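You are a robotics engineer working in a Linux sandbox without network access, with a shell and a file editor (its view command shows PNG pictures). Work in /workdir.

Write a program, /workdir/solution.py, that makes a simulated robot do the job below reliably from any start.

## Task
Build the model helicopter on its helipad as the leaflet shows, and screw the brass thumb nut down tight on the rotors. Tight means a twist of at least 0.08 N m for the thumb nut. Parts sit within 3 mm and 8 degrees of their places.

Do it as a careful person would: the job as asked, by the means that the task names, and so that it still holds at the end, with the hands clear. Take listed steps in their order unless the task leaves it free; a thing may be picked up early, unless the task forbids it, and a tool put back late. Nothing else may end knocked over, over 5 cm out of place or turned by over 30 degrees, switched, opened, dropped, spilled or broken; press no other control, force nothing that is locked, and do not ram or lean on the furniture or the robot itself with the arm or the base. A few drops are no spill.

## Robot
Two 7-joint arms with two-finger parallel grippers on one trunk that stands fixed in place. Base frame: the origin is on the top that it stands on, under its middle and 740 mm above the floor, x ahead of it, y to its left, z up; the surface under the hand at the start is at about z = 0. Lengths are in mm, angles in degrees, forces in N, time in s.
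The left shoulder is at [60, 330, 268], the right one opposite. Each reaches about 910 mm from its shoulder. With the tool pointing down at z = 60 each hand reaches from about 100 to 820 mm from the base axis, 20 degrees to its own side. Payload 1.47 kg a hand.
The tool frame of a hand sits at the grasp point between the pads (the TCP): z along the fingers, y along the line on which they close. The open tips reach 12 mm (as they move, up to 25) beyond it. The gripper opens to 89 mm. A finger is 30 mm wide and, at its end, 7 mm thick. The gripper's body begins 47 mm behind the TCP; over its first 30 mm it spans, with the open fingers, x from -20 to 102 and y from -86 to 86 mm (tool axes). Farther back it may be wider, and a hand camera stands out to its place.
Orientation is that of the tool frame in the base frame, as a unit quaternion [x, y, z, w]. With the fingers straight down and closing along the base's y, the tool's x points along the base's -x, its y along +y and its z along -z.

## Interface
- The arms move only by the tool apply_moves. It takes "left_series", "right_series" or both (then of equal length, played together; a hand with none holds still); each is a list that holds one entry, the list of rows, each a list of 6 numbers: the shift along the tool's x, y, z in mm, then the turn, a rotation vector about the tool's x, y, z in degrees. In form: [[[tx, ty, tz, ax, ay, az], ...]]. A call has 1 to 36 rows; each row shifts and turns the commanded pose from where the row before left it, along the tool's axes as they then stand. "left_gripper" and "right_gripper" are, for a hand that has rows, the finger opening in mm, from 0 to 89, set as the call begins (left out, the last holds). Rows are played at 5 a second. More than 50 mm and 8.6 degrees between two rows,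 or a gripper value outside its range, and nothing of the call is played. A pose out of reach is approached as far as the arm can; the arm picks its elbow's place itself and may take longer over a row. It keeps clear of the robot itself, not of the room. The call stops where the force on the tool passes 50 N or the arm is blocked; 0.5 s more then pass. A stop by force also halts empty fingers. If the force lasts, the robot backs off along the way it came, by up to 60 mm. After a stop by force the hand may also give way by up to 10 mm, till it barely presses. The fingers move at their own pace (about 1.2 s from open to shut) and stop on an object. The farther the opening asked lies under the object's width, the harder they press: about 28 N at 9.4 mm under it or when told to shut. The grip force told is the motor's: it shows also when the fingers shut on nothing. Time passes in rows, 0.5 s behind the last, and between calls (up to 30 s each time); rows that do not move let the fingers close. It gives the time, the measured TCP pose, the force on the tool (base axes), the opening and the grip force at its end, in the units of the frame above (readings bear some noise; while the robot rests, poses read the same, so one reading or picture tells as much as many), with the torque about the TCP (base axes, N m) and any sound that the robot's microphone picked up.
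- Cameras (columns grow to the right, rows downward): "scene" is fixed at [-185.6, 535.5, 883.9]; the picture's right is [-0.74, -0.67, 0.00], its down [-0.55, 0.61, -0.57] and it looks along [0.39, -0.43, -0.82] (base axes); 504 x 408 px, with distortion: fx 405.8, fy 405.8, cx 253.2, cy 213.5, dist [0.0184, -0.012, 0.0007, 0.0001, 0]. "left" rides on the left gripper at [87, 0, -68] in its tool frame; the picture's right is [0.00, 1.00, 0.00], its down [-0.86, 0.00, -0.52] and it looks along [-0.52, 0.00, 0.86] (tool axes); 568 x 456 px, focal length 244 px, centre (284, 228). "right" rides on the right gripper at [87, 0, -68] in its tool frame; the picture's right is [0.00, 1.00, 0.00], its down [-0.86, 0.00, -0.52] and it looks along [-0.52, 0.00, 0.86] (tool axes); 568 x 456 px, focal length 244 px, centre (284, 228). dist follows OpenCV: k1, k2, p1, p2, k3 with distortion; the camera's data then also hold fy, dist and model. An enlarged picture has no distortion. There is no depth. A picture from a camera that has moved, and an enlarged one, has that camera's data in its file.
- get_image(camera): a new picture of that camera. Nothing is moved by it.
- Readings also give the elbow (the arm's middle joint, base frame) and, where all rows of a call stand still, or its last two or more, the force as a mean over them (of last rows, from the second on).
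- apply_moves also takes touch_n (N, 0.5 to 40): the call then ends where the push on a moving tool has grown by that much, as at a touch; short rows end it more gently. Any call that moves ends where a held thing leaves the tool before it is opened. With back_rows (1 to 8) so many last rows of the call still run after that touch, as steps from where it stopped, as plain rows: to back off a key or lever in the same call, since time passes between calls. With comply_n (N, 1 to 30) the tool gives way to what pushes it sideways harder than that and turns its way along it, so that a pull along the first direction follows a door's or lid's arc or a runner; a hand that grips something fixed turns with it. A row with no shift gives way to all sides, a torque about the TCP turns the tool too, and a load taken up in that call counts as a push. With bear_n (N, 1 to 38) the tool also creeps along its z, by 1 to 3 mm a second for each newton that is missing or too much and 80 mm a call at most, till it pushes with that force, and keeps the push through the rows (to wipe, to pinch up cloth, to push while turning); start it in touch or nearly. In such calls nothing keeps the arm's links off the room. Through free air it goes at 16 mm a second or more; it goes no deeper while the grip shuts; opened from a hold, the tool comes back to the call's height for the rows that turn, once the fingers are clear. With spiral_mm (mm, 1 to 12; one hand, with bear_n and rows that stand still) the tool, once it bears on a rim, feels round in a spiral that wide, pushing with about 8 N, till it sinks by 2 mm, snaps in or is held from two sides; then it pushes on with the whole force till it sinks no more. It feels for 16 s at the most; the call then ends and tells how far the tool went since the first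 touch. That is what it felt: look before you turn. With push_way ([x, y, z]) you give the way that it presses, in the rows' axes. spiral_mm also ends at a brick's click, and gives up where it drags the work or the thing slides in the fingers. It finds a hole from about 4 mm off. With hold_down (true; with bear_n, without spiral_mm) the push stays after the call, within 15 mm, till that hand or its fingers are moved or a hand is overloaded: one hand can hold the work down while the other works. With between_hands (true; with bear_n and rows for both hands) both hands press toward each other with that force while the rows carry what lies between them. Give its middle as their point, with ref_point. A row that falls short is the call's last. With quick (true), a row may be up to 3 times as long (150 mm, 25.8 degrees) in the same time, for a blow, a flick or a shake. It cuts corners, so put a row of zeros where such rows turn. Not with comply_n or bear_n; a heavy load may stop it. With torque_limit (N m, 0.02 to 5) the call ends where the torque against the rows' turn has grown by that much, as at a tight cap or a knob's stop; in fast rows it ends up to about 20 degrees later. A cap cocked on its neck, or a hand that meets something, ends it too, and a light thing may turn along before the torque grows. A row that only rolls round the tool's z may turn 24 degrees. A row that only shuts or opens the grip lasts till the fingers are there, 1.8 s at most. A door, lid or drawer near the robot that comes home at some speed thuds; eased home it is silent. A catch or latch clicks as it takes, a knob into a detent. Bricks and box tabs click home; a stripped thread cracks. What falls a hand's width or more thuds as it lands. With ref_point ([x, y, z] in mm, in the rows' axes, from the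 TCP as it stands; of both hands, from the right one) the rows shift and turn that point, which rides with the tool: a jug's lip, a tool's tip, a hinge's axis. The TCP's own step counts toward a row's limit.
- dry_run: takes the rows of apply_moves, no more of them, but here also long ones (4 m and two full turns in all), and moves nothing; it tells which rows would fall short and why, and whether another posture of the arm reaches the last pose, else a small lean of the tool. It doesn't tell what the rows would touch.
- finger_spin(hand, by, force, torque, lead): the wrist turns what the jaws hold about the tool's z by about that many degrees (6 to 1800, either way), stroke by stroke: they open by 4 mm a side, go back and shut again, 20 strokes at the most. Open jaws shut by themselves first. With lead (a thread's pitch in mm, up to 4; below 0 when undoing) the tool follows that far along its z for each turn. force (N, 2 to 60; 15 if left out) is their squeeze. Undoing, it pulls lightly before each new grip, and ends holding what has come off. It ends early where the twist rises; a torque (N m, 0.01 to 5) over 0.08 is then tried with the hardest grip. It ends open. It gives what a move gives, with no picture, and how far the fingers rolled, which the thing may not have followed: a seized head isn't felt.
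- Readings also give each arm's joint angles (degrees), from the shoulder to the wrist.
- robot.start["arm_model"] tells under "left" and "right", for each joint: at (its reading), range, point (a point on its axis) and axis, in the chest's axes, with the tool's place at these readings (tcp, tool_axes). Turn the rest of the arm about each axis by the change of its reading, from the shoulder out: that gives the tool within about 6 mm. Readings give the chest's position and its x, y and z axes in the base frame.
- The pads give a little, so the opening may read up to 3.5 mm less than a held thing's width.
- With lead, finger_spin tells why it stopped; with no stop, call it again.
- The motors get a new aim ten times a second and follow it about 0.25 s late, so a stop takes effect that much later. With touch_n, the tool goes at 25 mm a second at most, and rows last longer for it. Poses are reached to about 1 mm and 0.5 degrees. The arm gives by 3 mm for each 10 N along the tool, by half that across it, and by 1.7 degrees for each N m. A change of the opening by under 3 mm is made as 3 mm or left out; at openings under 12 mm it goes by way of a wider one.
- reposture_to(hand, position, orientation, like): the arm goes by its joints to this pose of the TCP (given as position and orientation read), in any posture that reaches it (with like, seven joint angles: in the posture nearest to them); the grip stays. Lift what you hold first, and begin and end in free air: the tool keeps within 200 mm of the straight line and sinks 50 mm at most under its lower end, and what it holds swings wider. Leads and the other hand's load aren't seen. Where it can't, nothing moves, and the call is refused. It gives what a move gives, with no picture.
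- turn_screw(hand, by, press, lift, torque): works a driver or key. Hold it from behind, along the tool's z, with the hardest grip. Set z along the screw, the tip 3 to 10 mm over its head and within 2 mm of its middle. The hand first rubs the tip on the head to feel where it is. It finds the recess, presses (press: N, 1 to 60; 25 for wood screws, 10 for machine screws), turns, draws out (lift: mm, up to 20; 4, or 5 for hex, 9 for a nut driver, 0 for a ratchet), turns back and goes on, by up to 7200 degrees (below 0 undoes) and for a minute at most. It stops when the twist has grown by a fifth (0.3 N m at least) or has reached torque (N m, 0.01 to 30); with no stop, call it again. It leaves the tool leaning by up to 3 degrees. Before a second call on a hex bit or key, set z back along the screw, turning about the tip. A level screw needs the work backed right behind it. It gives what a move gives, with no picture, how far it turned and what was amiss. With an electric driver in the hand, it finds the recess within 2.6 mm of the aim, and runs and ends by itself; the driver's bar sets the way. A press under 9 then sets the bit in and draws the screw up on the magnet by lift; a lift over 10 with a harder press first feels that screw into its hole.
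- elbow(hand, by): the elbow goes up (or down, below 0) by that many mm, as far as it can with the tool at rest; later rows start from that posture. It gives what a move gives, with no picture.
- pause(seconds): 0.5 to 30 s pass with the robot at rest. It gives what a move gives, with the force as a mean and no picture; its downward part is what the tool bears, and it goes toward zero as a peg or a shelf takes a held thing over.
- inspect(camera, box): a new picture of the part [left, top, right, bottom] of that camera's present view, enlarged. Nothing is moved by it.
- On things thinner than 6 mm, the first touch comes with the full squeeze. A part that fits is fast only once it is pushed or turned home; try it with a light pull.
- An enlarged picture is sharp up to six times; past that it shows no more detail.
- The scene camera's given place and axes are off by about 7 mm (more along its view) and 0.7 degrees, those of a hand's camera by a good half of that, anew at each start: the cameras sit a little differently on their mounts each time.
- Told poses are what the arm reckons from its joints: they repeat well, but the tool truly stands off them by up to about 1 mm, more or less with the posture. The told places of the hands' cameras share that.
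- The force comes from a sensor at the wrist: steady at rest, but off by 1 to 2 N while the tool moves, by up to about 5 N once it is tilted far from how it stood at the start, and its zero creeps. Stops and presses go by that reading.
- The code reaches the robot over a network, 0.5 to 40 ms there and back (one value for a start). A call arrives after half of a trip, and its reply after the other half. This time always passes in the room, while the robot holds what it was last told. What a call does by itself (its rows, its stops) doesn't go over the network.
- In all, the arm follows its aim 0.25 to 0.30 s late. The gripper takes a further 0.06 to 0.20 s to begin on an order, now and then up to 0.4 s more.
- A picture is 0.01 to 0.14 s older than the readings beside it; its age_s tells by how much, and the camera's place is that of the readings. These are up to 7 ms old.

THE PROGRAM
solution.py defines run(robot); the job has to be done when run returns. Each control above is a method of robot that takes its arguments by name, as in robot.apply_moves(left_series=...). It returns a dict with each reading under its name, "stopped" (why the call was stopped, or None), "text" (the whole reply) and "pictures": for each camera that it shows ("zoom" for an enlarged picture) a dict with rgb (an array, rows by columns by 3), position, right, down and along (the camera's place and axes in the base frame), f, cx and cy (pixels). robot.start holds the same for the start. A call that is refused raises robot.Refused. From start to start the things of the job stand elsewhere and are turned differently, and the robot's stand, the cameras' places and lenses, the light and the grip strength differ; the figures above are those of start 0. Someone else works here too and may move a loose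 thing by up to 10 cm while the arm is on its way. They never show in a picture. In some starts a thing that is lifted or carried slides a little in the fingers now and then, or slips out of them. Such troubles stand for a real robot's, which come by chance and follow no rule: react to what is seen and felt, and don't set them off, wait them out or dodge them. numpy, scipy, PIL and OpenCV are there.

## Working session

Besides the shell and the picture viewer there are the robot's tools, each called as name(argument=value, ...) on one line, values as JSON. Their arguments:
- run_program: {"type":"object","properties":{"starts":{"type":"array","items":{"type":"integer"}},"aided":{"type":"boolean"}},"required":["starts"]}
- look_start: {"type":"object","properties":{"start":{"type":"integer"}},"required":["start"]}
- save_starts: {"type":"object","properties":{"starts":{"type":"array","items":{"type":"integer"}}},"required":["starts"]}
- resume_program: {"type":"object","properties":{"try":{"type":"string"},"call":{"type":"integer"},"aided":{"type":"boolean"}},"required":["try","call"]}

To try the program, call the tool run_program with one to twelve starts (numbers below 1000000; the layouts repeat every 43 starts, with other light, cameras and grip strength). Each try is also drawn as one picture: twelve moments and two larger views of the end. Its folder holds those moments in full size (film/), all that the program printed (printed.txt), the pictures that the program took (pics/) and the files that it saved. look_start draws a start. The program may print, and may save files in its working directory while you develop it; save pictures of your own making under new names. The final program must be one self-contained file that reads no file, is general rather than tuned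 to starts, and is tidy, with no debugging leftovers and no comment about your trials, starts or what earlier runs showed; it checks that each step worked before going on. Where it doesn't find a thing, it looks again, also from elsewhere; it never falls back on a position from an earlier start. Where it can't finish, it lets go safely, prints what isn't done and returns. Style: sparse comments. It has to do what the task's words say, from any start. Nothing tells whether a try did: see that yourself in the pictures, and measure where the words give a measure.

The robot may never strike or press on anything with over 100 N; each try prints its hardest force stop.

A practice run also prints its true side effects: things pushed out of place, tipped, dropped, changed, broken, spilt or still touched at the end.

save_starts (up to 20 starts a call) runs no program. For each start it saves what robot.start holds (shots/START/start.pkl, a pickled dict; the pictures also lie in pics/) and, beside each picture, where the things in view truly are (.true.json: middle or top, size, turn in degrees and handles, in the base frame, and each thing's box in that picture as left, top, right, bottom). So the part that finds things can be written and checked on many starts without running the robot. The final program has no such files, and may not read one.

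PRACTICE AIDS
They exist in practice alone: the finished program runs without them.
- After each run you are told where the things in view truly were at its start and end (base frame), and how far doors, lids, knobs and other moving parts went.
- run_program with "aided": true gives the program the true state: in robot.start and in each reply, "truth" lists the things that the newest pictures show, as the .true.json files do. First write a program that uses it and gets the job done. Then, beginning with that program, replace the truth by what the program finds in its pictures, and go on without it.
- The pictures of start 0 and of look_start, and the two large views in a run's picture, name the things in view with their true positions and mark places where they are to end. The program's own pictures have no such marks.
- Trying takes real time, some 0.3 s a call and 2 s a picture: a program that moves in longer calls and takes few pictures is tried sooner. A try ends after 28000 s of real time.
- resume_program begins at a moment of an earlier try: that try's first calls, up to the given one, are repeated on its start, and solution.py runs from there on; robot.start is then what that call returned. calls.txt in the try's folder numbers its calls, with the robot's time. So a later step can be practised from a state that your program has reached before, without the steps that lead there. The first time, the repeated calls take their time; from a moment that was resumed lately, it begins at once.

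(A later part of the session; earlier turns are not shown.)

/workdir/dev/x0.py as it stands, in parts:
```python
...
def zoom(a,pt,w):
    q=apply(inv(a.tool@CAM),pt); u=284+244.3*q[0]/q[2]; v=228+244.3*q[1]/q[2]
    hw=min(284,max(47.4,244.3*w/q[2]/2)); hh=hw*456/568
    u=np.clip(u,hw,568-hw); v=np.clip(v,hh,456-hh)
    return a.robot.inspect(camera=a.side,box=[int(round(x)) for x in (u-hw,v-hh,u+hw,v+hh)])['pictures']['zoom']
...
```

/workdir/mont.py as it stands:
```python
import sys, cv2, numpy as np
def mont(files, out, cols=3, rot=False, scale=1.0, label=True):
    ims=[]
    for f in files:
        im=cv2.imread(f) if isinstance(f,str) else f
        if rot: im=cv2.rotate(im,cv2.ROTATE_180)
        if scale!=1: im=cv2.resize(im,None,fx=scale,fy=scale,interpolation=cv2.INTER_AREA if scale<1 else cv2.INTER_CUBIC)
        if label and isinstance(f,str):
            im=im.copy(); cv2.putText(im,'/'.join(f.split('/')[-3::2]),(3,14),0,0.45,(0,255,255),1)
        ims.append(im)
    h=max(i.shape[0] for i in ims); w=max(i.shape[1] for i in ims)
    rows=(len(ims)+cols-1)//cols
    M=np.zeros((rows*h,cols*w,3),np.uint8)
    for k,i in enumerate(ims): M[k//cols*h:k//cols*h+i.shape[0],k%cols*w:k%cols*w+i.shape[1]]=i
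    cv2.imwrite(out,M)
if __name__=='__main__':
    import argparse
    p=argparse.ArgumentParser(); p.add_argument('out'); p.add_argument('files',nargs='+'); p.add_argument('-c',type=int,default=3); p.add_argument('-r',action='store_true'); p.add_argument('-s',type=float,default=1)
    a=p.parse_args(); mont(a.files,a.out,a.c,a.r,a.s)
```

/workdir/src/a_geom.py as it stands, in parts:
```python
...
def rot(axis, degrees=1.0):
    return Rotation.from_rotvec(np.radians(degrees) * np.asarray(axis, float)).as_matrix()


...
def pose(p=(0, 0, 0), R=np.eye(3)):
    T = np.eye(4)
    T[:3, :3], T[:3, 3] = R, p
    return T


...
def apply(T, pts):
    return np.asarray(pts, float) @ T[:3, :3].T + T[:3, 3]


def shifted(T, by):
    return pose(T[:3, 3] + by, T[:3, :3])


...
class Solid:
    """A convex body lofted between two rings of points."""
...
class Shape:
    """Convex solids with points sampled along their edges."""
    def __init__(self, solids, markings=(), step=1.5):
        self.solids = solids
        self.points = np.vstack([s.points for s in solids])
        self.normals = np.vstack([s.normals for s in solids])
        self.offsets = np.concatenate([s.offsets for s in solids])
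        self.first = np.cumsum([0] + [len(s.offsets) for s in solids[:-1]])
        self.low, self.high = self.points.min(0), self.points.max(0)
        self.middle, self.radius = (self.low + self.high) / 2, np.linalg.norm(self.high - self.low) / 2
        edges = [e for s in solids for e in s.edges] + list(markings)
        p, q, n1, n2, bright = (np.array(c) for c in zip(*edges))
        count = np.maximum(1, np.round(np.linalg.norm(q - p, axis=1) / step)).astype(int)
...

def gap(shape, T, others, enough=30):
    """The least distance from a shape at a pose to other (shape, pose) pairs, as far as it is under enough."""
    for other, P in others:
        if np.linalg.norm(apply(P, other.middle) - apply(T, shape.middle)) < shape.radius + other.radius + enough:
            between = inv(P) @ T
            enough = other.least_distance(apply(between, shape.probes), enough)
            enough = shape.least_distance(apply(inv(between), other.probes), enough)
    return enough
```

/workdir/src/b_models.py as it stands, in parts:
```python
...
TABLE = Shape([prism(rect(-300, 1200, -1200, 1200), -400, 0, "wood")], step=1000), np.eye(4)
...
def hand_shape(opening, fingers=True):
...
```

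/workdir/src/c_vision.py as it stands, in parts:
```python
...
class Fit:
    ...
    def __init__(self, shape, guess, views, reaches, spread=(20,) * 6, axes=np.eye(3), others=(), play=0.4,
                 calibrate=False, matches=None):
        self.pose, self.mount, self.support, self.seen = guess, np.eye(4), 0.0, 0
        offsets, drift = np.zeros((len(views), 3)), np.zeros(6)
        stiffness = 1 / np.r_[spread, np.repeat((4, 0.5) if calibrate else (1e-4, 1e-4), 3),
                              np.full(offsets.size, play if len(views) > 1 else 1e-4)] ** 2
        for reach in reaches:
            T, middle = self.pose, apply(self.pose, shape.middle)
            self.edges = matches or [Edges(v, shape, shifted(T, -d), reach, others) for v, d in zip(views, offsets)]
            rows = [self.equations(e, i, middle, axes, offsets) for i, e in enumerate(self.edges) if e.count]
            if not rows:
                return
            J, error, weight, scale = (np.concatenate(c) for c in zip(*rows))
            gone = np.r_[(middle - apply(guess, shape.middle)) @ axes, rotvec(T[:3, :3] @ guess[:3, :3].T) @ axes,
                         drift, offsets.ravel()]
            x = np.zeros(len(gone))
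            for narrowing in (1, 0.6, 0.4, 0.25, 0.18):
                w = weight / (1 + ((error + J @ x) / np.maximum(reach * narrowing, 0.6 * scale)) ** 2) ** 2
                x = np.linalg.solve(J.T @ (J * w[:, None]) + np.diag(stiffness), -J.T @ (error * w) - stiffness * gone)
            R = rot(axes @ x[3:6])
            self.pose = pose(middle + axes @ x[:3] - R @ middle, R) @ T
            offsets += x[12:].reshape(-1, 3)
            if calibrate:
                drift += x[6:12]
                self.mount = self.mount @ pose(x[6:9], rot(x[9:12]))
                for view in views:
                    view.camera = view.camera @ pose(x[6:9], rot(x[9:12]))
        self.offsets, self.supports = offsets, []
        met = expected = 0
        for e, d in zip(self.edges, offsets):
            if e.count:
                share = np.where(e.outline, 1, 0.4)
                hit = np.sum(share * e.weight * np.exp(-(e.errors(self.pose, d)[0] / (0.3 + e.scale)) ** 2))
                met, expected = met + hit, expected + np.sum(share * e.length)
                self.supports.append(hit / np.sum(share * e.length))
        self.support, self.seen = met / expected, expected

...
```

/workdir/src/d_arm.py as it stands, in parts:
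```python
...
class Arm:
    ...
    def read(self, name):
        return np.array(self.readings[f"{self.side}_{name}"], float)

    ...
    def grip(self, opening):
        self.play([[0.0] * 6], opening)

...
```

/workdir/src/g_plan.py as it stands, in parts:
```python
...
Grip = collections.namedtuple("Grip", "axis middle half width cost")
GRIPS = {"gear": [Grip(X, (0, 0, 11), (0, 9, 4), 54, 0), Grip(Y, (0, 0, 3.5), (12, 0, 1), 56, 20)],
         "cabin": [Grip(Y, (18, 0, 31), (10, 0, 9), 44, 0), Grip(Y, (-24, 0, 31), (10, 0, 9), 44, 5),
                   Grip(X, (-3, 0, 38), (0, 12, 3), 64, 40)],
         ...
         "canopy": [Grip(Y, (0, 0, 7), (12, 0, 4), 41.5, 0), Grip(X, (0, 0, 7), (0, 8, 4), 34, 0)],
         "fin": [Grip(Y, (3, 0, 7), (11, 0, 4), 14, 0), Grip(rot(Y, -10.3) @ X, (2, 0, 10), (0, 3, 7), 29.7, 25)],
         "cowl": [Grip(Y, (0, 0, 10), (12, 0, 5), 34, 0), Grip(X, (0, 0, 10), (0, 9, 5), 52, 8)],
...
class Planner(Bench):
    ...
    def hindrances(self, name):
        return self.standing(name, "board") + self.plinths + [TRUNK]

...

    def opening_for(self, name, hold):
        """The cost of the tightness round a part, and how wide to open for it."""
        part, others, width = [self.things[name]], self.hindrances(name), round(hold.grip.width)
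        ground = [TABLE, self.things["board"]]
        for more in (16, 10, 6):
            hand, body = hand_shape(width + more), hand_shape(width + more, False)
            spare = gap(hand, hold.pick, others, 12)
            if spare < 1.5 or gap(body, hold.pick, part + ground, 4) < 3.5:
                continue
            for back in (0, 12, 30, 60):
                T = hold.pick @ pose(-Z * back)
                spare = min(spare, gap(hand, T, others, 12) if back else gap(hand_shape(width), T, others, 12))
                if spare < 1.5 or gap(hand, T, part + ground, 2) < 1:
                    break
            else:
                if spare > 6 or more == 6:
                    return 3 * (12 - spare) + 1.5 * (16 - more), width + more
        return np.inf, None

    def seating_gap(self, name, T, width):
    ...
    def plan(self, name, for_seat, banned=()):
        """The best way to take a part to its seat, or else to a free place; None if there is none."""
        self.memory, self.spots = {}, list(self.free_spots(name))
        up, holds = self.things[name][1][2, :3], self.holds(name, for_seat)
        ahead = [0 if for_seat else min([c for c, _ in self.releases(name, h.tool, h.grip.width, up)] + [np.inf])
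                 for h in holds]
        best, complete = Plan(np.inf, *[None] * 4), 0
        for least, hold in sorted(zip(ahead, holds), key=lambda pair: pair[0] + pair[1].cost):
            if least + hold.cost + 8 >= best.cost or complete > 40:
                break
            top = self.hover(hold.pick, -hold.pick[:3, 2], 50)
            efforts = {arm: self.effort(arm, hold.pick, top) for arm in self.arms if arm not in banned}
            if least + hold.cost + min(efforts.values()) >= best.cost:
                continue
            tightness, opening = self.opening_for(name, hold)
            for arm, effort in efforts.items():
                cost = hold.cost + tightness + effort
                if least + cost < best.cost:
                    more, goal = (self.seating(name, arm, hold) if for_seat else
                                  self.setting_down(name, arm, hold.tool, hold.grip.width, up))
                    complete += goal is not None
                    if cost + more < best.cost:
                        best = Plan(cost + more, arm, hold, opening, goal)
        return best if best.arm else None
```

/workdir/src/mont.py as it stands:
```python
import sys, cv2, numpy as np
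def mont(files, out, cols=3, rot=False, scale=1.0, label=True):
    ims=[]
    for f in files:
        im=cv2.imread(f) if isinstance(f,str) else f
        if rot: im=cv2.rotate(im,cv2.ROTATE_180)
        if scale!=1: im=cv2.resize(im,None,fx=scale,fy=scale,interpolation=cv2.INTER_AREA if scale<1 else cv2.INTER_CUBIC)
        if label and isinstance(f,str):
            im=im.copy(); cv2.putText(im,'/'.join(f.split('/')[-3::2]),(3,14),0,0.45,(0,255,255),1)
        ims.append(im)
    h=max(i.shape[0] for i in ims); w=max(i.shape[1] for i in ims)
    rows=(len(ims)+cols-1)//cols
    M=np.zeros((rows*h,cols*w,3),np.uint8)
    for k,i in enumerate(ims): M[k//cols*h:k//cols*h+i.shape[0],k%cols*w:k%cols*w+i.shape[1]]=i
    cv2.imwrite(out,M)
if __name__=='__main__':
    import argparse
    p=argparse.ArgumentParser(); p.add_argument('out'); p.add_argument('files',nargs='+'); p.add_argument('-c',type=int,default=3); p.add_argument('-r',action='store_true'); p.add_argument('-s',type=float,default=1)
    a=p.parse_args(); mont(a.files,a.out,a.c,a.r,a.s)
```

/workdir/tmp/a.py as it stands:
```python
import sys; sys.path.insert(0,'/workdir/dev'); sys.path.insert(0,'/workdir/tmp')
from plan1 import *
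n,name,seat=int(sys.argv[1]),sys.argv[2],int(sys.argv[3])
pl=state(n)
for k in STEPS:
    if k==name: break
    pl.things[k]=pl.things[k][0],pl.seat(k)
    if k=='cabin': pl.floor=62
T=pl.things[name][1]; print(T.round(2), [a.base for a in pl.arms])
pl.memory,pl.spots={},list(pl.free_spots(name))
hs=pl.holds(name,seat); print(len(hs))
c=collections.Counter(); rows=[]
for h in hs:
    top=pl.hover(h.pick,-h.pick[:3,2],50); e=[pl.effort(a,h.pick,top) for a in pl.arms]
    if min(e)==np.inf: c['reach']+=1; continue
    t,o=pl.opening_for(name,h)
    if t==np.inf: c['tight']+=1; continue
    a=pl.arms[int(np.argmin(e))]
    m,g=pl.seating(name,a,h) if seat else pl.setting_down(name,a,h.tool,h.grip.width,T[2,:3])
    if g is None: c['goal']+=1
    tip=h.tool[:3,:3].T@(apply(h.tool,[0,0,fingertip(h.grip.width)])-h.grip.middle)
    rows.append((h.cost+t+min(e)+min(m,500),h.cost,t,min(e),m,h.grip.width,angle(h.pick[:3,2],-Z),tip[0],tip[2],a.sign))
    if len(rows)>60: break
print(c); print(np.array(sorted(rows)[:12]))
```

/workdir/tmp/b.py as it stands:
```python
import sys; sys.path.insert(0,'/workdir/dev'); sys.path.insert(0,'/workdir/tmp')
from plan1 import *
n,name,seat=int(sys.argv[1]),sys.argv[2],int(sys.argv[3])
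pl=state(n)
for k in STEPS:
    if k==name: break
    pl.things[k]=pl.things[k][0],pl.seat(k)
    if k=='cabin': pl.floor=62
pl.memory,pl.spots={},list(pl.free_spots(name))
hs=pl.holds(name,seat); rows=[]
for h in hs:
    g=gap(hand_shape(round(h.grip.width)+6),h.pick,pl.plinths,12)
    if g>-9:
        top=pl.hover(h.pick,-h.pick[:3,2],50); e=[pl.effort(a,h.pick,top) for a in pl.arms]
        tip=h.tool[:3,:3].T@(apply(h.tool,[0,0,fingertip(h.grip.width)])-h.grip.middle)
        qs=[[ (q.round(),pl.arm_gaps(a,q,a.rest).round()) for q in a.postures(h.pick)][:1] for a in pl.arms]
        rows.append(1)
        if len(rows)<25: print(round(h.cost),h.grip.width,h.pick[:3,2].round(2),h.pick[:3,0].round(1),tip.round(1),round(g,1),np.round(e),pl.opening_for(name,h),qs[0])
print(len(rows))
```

View /workdir/tmp/p_full.png

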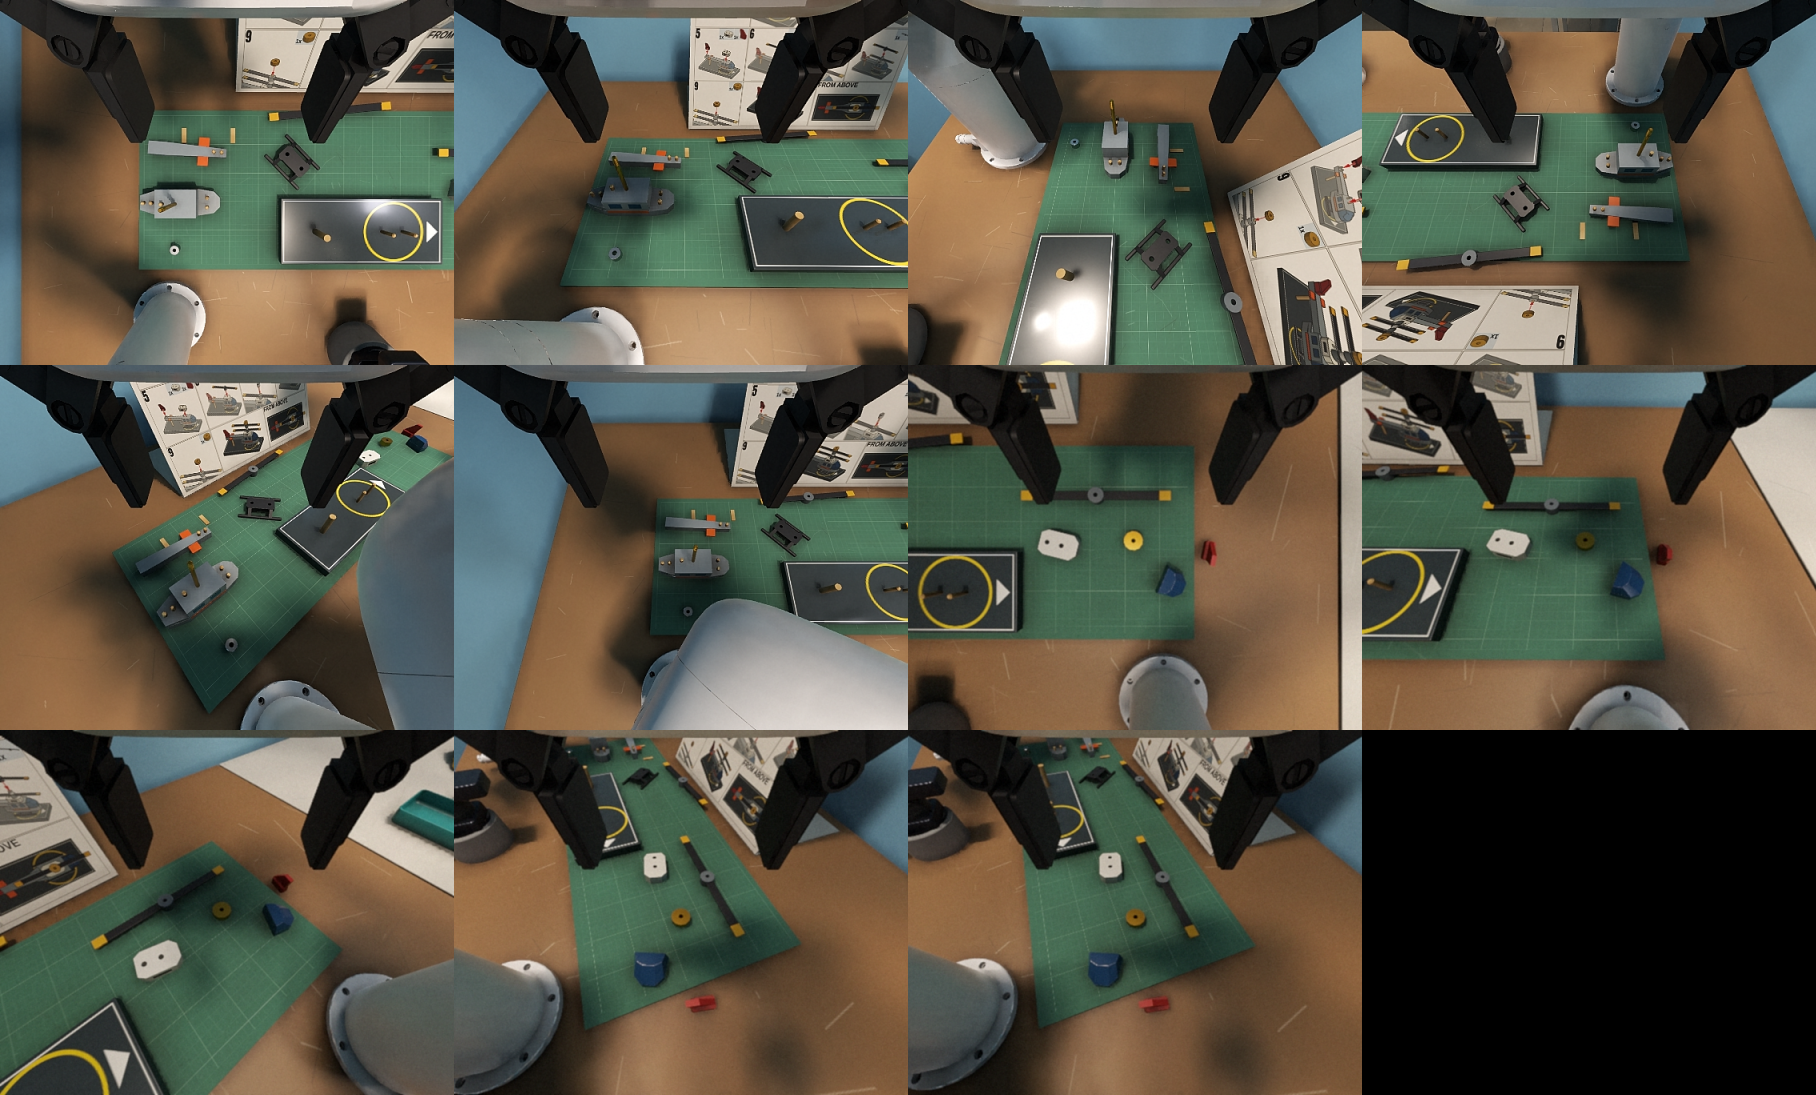

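```bash
cd /workdir && ls pics start0/pics runs/003_start0 runs/003_start0/pics | head -60; cat runs/021_start1/printed.txt | head -60
```

```text
pics:

runs/003_start0:
calls.txt
film
film.png
pics
printed.txt
solution.py

runs/003_start0/pics:
000_left.json
000_left.png
000_right.json
000_right.png
000_scene.json
000_scene.png
001_zoom.json
001_zoom.png
002_zoom.json
002_zoom.png
003_zoom.json
003_zoom.png
004_zoom.json
004_zoom.png
005_zoom.json
005_zoom.png
006_zoom.json
006_zoom.png
007_zoom.json
007_zoom.png
008_zoom.json
008_zoom.png
009_zoom.json
009_zoom.png
010_zoom.json
010_zoom.png
011_zoom.json
011_zoom.png
012_zoom.json
012_zoom.png
013_zoom.json
013_zoom.png
014_zoom.json
014_zoom.png
015_zoom.json
015_zoom.png
016_left.json
016_left.png

start0/pics:
000_left.json
000_left.png
000_right.json
000_right.png
000_scene.json
000_scene.png
[349.7, -235.0, 75.0] 189.7
Traceback (most recent call last):
  File "solution.py", line 6, in run
    print(r['clock'],r['right_position'],[(t['centre'],t['yaw'],t['tilt']) for t in r['truth'] if t['name'] in ('rotor',)])
          ~^^^^^^^^^
KeyError: 'clock'
```

```bash
cd /workdir && python - <<'E'
import cv2,glob,sys
sys.path.insert(0,'src')
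from mont import mont
fs=sorted(glob.glob('runs/003_start0/pics/*zoom.png'))
mont([cv2.imread(f) for f in fs[:15]],'tmp/a.png',4)
E
```

```text
(no output)
```

View /workdir/tmp/a.png

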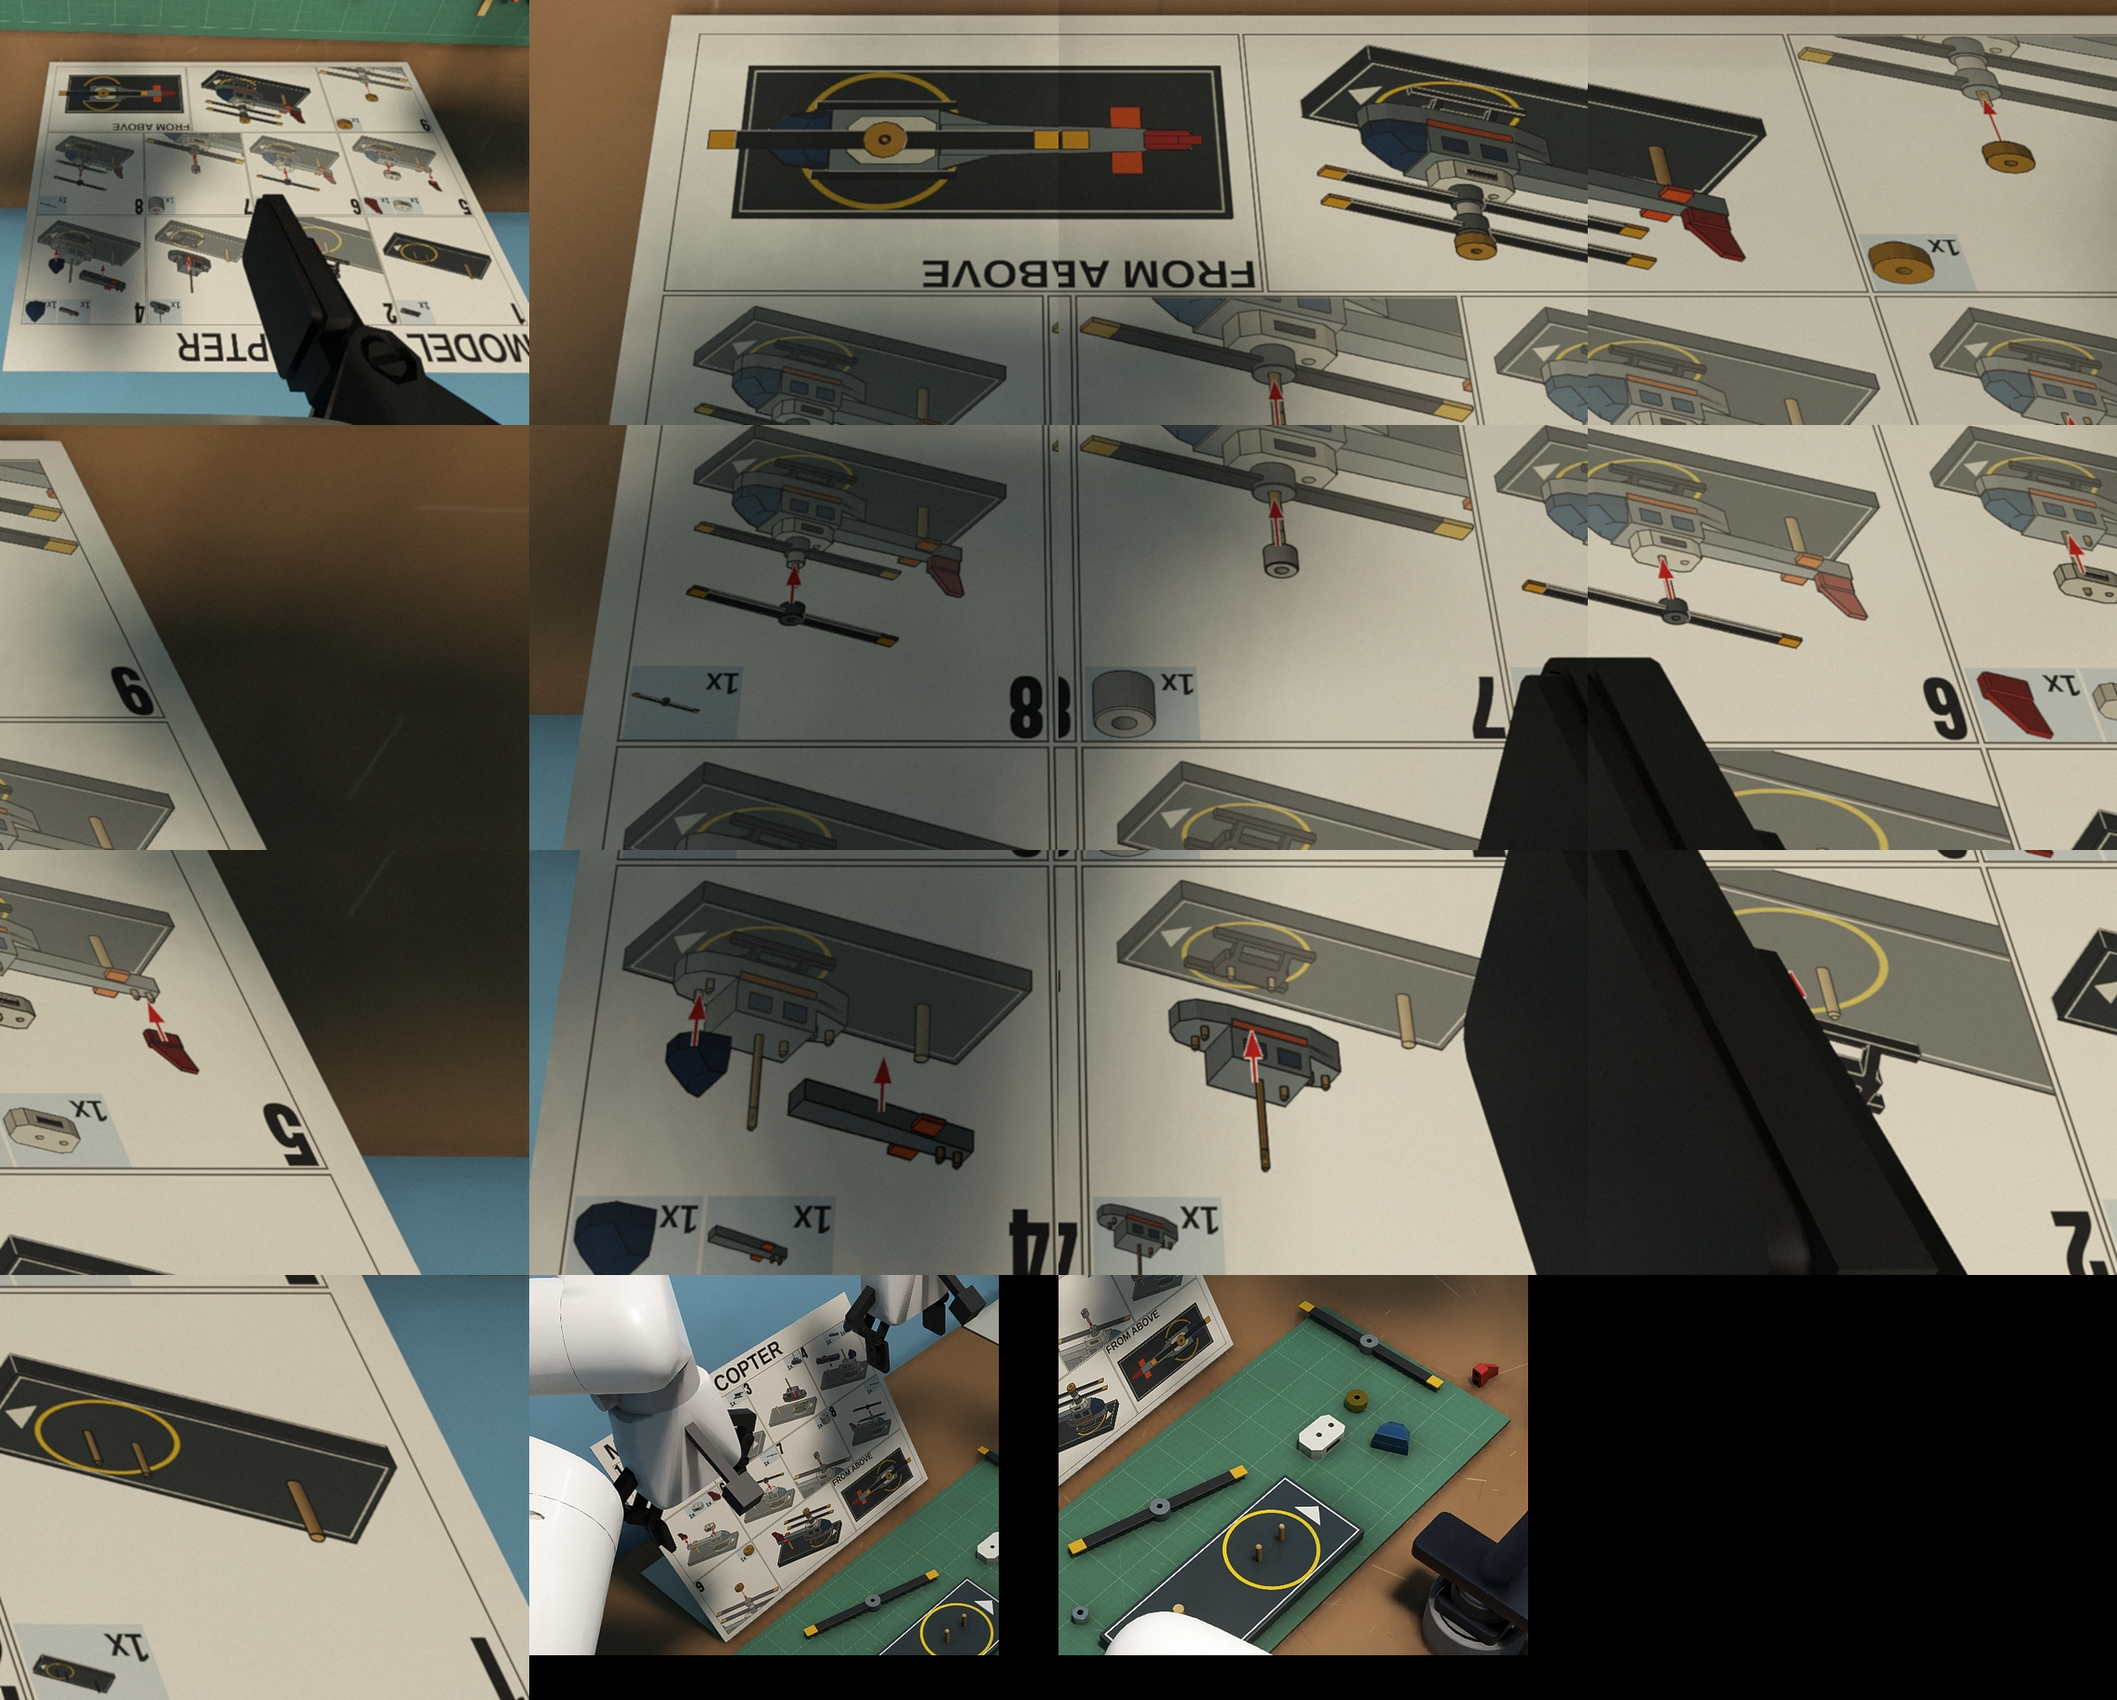

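```bash
cd /workdir && python - <<'E'
s=open('src/a_geom.py').read()
s=s.replace("""        self.solids = solids
""","""        self.solids, self.markings = solids, markings
""")
s=s.replace('''def gap(shape, T, others, enough=30):''','''def joined(placed):
    """One shape made of (shape, offset) pairs."""
    return Shape([Solid(*np.split(s.points + at, 2), s.colour) for shape, at in placed for s in shape.solids],
                 [(p + at, q + at, *rest) for shape, at in placed for p, q, *rest in shape.markings], 2)


def gap(shape, T, others, enough=30):''')
open('src/a_geom.py','w').write(s)

s=open('src/c_vision.py').read()
s=s.replace("calibrate=False, matches=None):","pivot=None, calibrate=False, matches=None):")
s=s.replace("""        offsets, drift = np.zeros((len(views), 3)), np.zeros(6)
""","""        offsets, drift, pivot = np.zeros((len(views), 3)), np.zeros(6), shape.middle if pivot is None else pivot
        self.offsets, self.supports = offsets, []
""")
s=s.replace("T, middle = self.pose, apply(self.pose, shape.middle)","T, middle = self.pose, apply(self.pose, pivot)")
s=s.replace("(middle - apply(guess, shape.middle))","(middle - apply(guess, pivot))")
s=s.replace("""        self.offsets, self.supports = offsets, []
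        met = expected = 0""","""        met = expected = 0""")
open('src/c_vision.py','w').write(s)

s=open('src/g_plan.py').read()
s=s.replace('''GRIPS = {"gear": [Grip(X, (0, 0, 11), (0, 9, 4), 54, 0), Grip(Y, (0, 0, 3.5), (12, 0, 1), 56, 20)],''',
'''GRIPS = {"gear": [Grip(X, (0, 0, 11), (0, 9, 4), 54, 0), Grip(Y, (0, 0, 3.5), (12, 0, 1), 56, 20)]
         + [Grip(Y, (x, y, 3.5), (4, 0, 1), 6, 45) for x in (-37, 37) for y in (-25, 25)],''')
s=s.replace('''         "fin": [Grip(Y, (3, 0, 7), (11, 0, 4), 14, 0), Grip(rot(Y, -10.3) @ X, (2, 0, 10), (0, 3, 7), 29.7, 25)],''',
'''         "fin": [Grip(Y, (3, 0, 7), (11, 0, 4), 14, 0), Grip(Y, (-3, 0, 25), (7, 0, 6), 6, 15),
                 Grip(rot(Y, -10.3) @ X, (2, 0, 10), (0, 3, 7), 29.7, 25)],''')
s=s.replace('''    def opening_for(self, name, hold):
        """The cost of the tightness round a part, and how wide to open for it."""
        part, others, width = [self.things[name]], self.hindrances(name), round(hold.grip.width)
        ground = [TABLE, self.things["board"]]
        for more in (16, 10, 6):
            hand, body = hand_shape(width + more), hand_shape(width + more, False)
            spare = gap(hand, hold.pick, others, 12)
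            if spare < 1.5 or gap(body, hold.pick, part + ground, 4) < 3.5:
                continue
            for back in (0, 12, 30, 60):
                T = hold.pick @ pose(-Z * back)
                spare = min(spare, gap(hand, T, others, 12) if back else gap(hand_shape(width), T, others, 12))
                if spare < 1.5 or gap(hand, T, part + ground, 2) < 1:
                    break
            else:
                if spare > 6 or more == 6:
                    return 3 * (12 - spare) + 1.5 * (16 - more), width + more
        return np.inf, None
''','''    def opening_for(self, name, hold, top):
        """The cost of the tightness round a part, and how wide to open for it."""
        part, others, width = [self.things[name]], self.hindrances(name), round(hold.grip.width)
        solid, best = part + [TABLE, self.things["board"]], (np.inf, None)
        way = [hold.pick @ pose(-Z * back) for back in (0, 12, 30, 50)] + [top]
        if any(gap(hand_shape(width), shifted(hold.pick, Z * up), others, 2) < 1.5 for up in (0, 35, 70, 105)):
            return best
        for more in (16, 10, 6):
            hand, spare = hand_shape(width + more), 12
            if 1.5 * (16 - more) >= best[0] or gap(hand_shape(width + more, False), hold.pick, solid, 4) < 3.5:
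                continue
            for T in way:
                spare = gap(hand, T, others, spare)
                if spare < 1.5 or gap(hand, T, solid, 2) < 1:
                    break
            else:
                best = min(best, (0.3 * (12 - spare) ** 2 + 1.5 * (16 - more), width + more))
        return best
''')
s=s.replace("self.opening_for(name, hold)","self.opening_for(name, hold, top)")
open('src/g_plan.py','w').write(s)
E
sed -i 's/pl.opening_for(name,h)/pl.opening_for(name,h,top)/' tmp/a.py tmp/b.py
export OMP_NUM_THREADS=1 OPENBLAS_NUM_THREADS=1
(python tmp/plan1.py 0 1 2 3 4 5 > tmp/o1 2>&1 &) ; python tmp/plan1.py 6 7 8 9 10 11 > tmp/o2 2>&1; sleep 15; cat tmp/o1 tmp/o2
```

```text
-- 0
cabin  l c53/10 w44+16 lean 10>10 s-0 d11.2 F> t1.0
fin    none t0.2 | l c158/61 w14+16 lean 16>68 s4 d6.0 > tilt 22 drop 2.2 at [250.2 431.8] t4.5
-- 1
gear   l c3/1 w54+16 lean 0>0 s0 d4.5 > t0.2
cabin  r c30/10 w44+16 lean 10>10 s-0 d11.2 > t0.5
boom   l c17/2 w22+16 lean 0>0 s0 d6.0 > t0.1
canopy l c18/1 w42+16 lean 0>0 s0 d4.5 > t0.2
cowl   l c15/2 w34+16 lean 0>0 s0 d6.0 > t0.1
fin    r c43/33 w6+16 lean 20>20 s0 d9.0 > t0.4
rotor  l c5/2 w22+16 lean 0>0 s0 d6.0 > t0.1
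spacer r c33/12 w16+16 lean 0>0 s11 d4.5 > t3.9
 rotor r c11/2 w22+16 lean 0>0 s0 d6.0 > t0.1
nut    l c12/1 w26+16 lean 0>0 s0 d4.5 > t1.1
-- 2
canopy l c98/77 w42+16 lean 12>0 s0 d-1.5 > t2.3
-- 3
fin    r c53/33 w6+16 lean 20>18 s0 d9.0 > t2.6
spacer l c51/42 w16+16 lean 12>28 s-8 d2.2 > t1.0
-- 4
canopy l c71/31 w42+16 lean 14>1 s0 d0.8 > t0.8
-- 5
fin    none t0.0 | r c179/66 w30+16 lean 9>68 s8 d0.7 F> tilt 22 drop 0.4 at [304.9 327. ] t0.5
spacer none t0.0 | r c84/10 w16+16 lean 11>68 s8 d1.5 > tilt 32 drop 0.0 at [ 346.3 -292.9] t1.3
nut    r c62/49 w26+16 lean 16>30 s4 d0.8 > t1.3
-- 6
canopy r c96/1 w42+16 lean 0>0 s0 d4.5 F>F t2.5
fin    none t0.0 | r c147/55 w30+16 lean 10>68 s4 d0.7 > tilt 22 drop 4.1 at [338.6  77.4] t0.5
-- 7
-- 8
gear   r c91/55 w6+16 lean 9>0 s8 d1.5 > t3.5
canopy r c115/53 w42+16 lean 17>10 s4 d0.8 F> t1.2 | r c52/28 w34+16 lean 33>12 s-4 d3.7 > tilt 8 drop -0.0 at [337.7  10.8] t0.8
-- 9
-- 10
fin    l c148/82 w6+16 lean 30>30 s11 d4.5 >F t6.1 | l c91/57 w6+16 lean 20>20 s11 d7.5 > tilt 0 drop -0.0 at [356.1  -2.2] t5.4
 rotor none t0.0 | r c127/43 w3+6 lean 8>44 s-0 d4.5 > tilt 46 drop -0.0 at [ 349.1 -202.1] t3.9
-- 11
```

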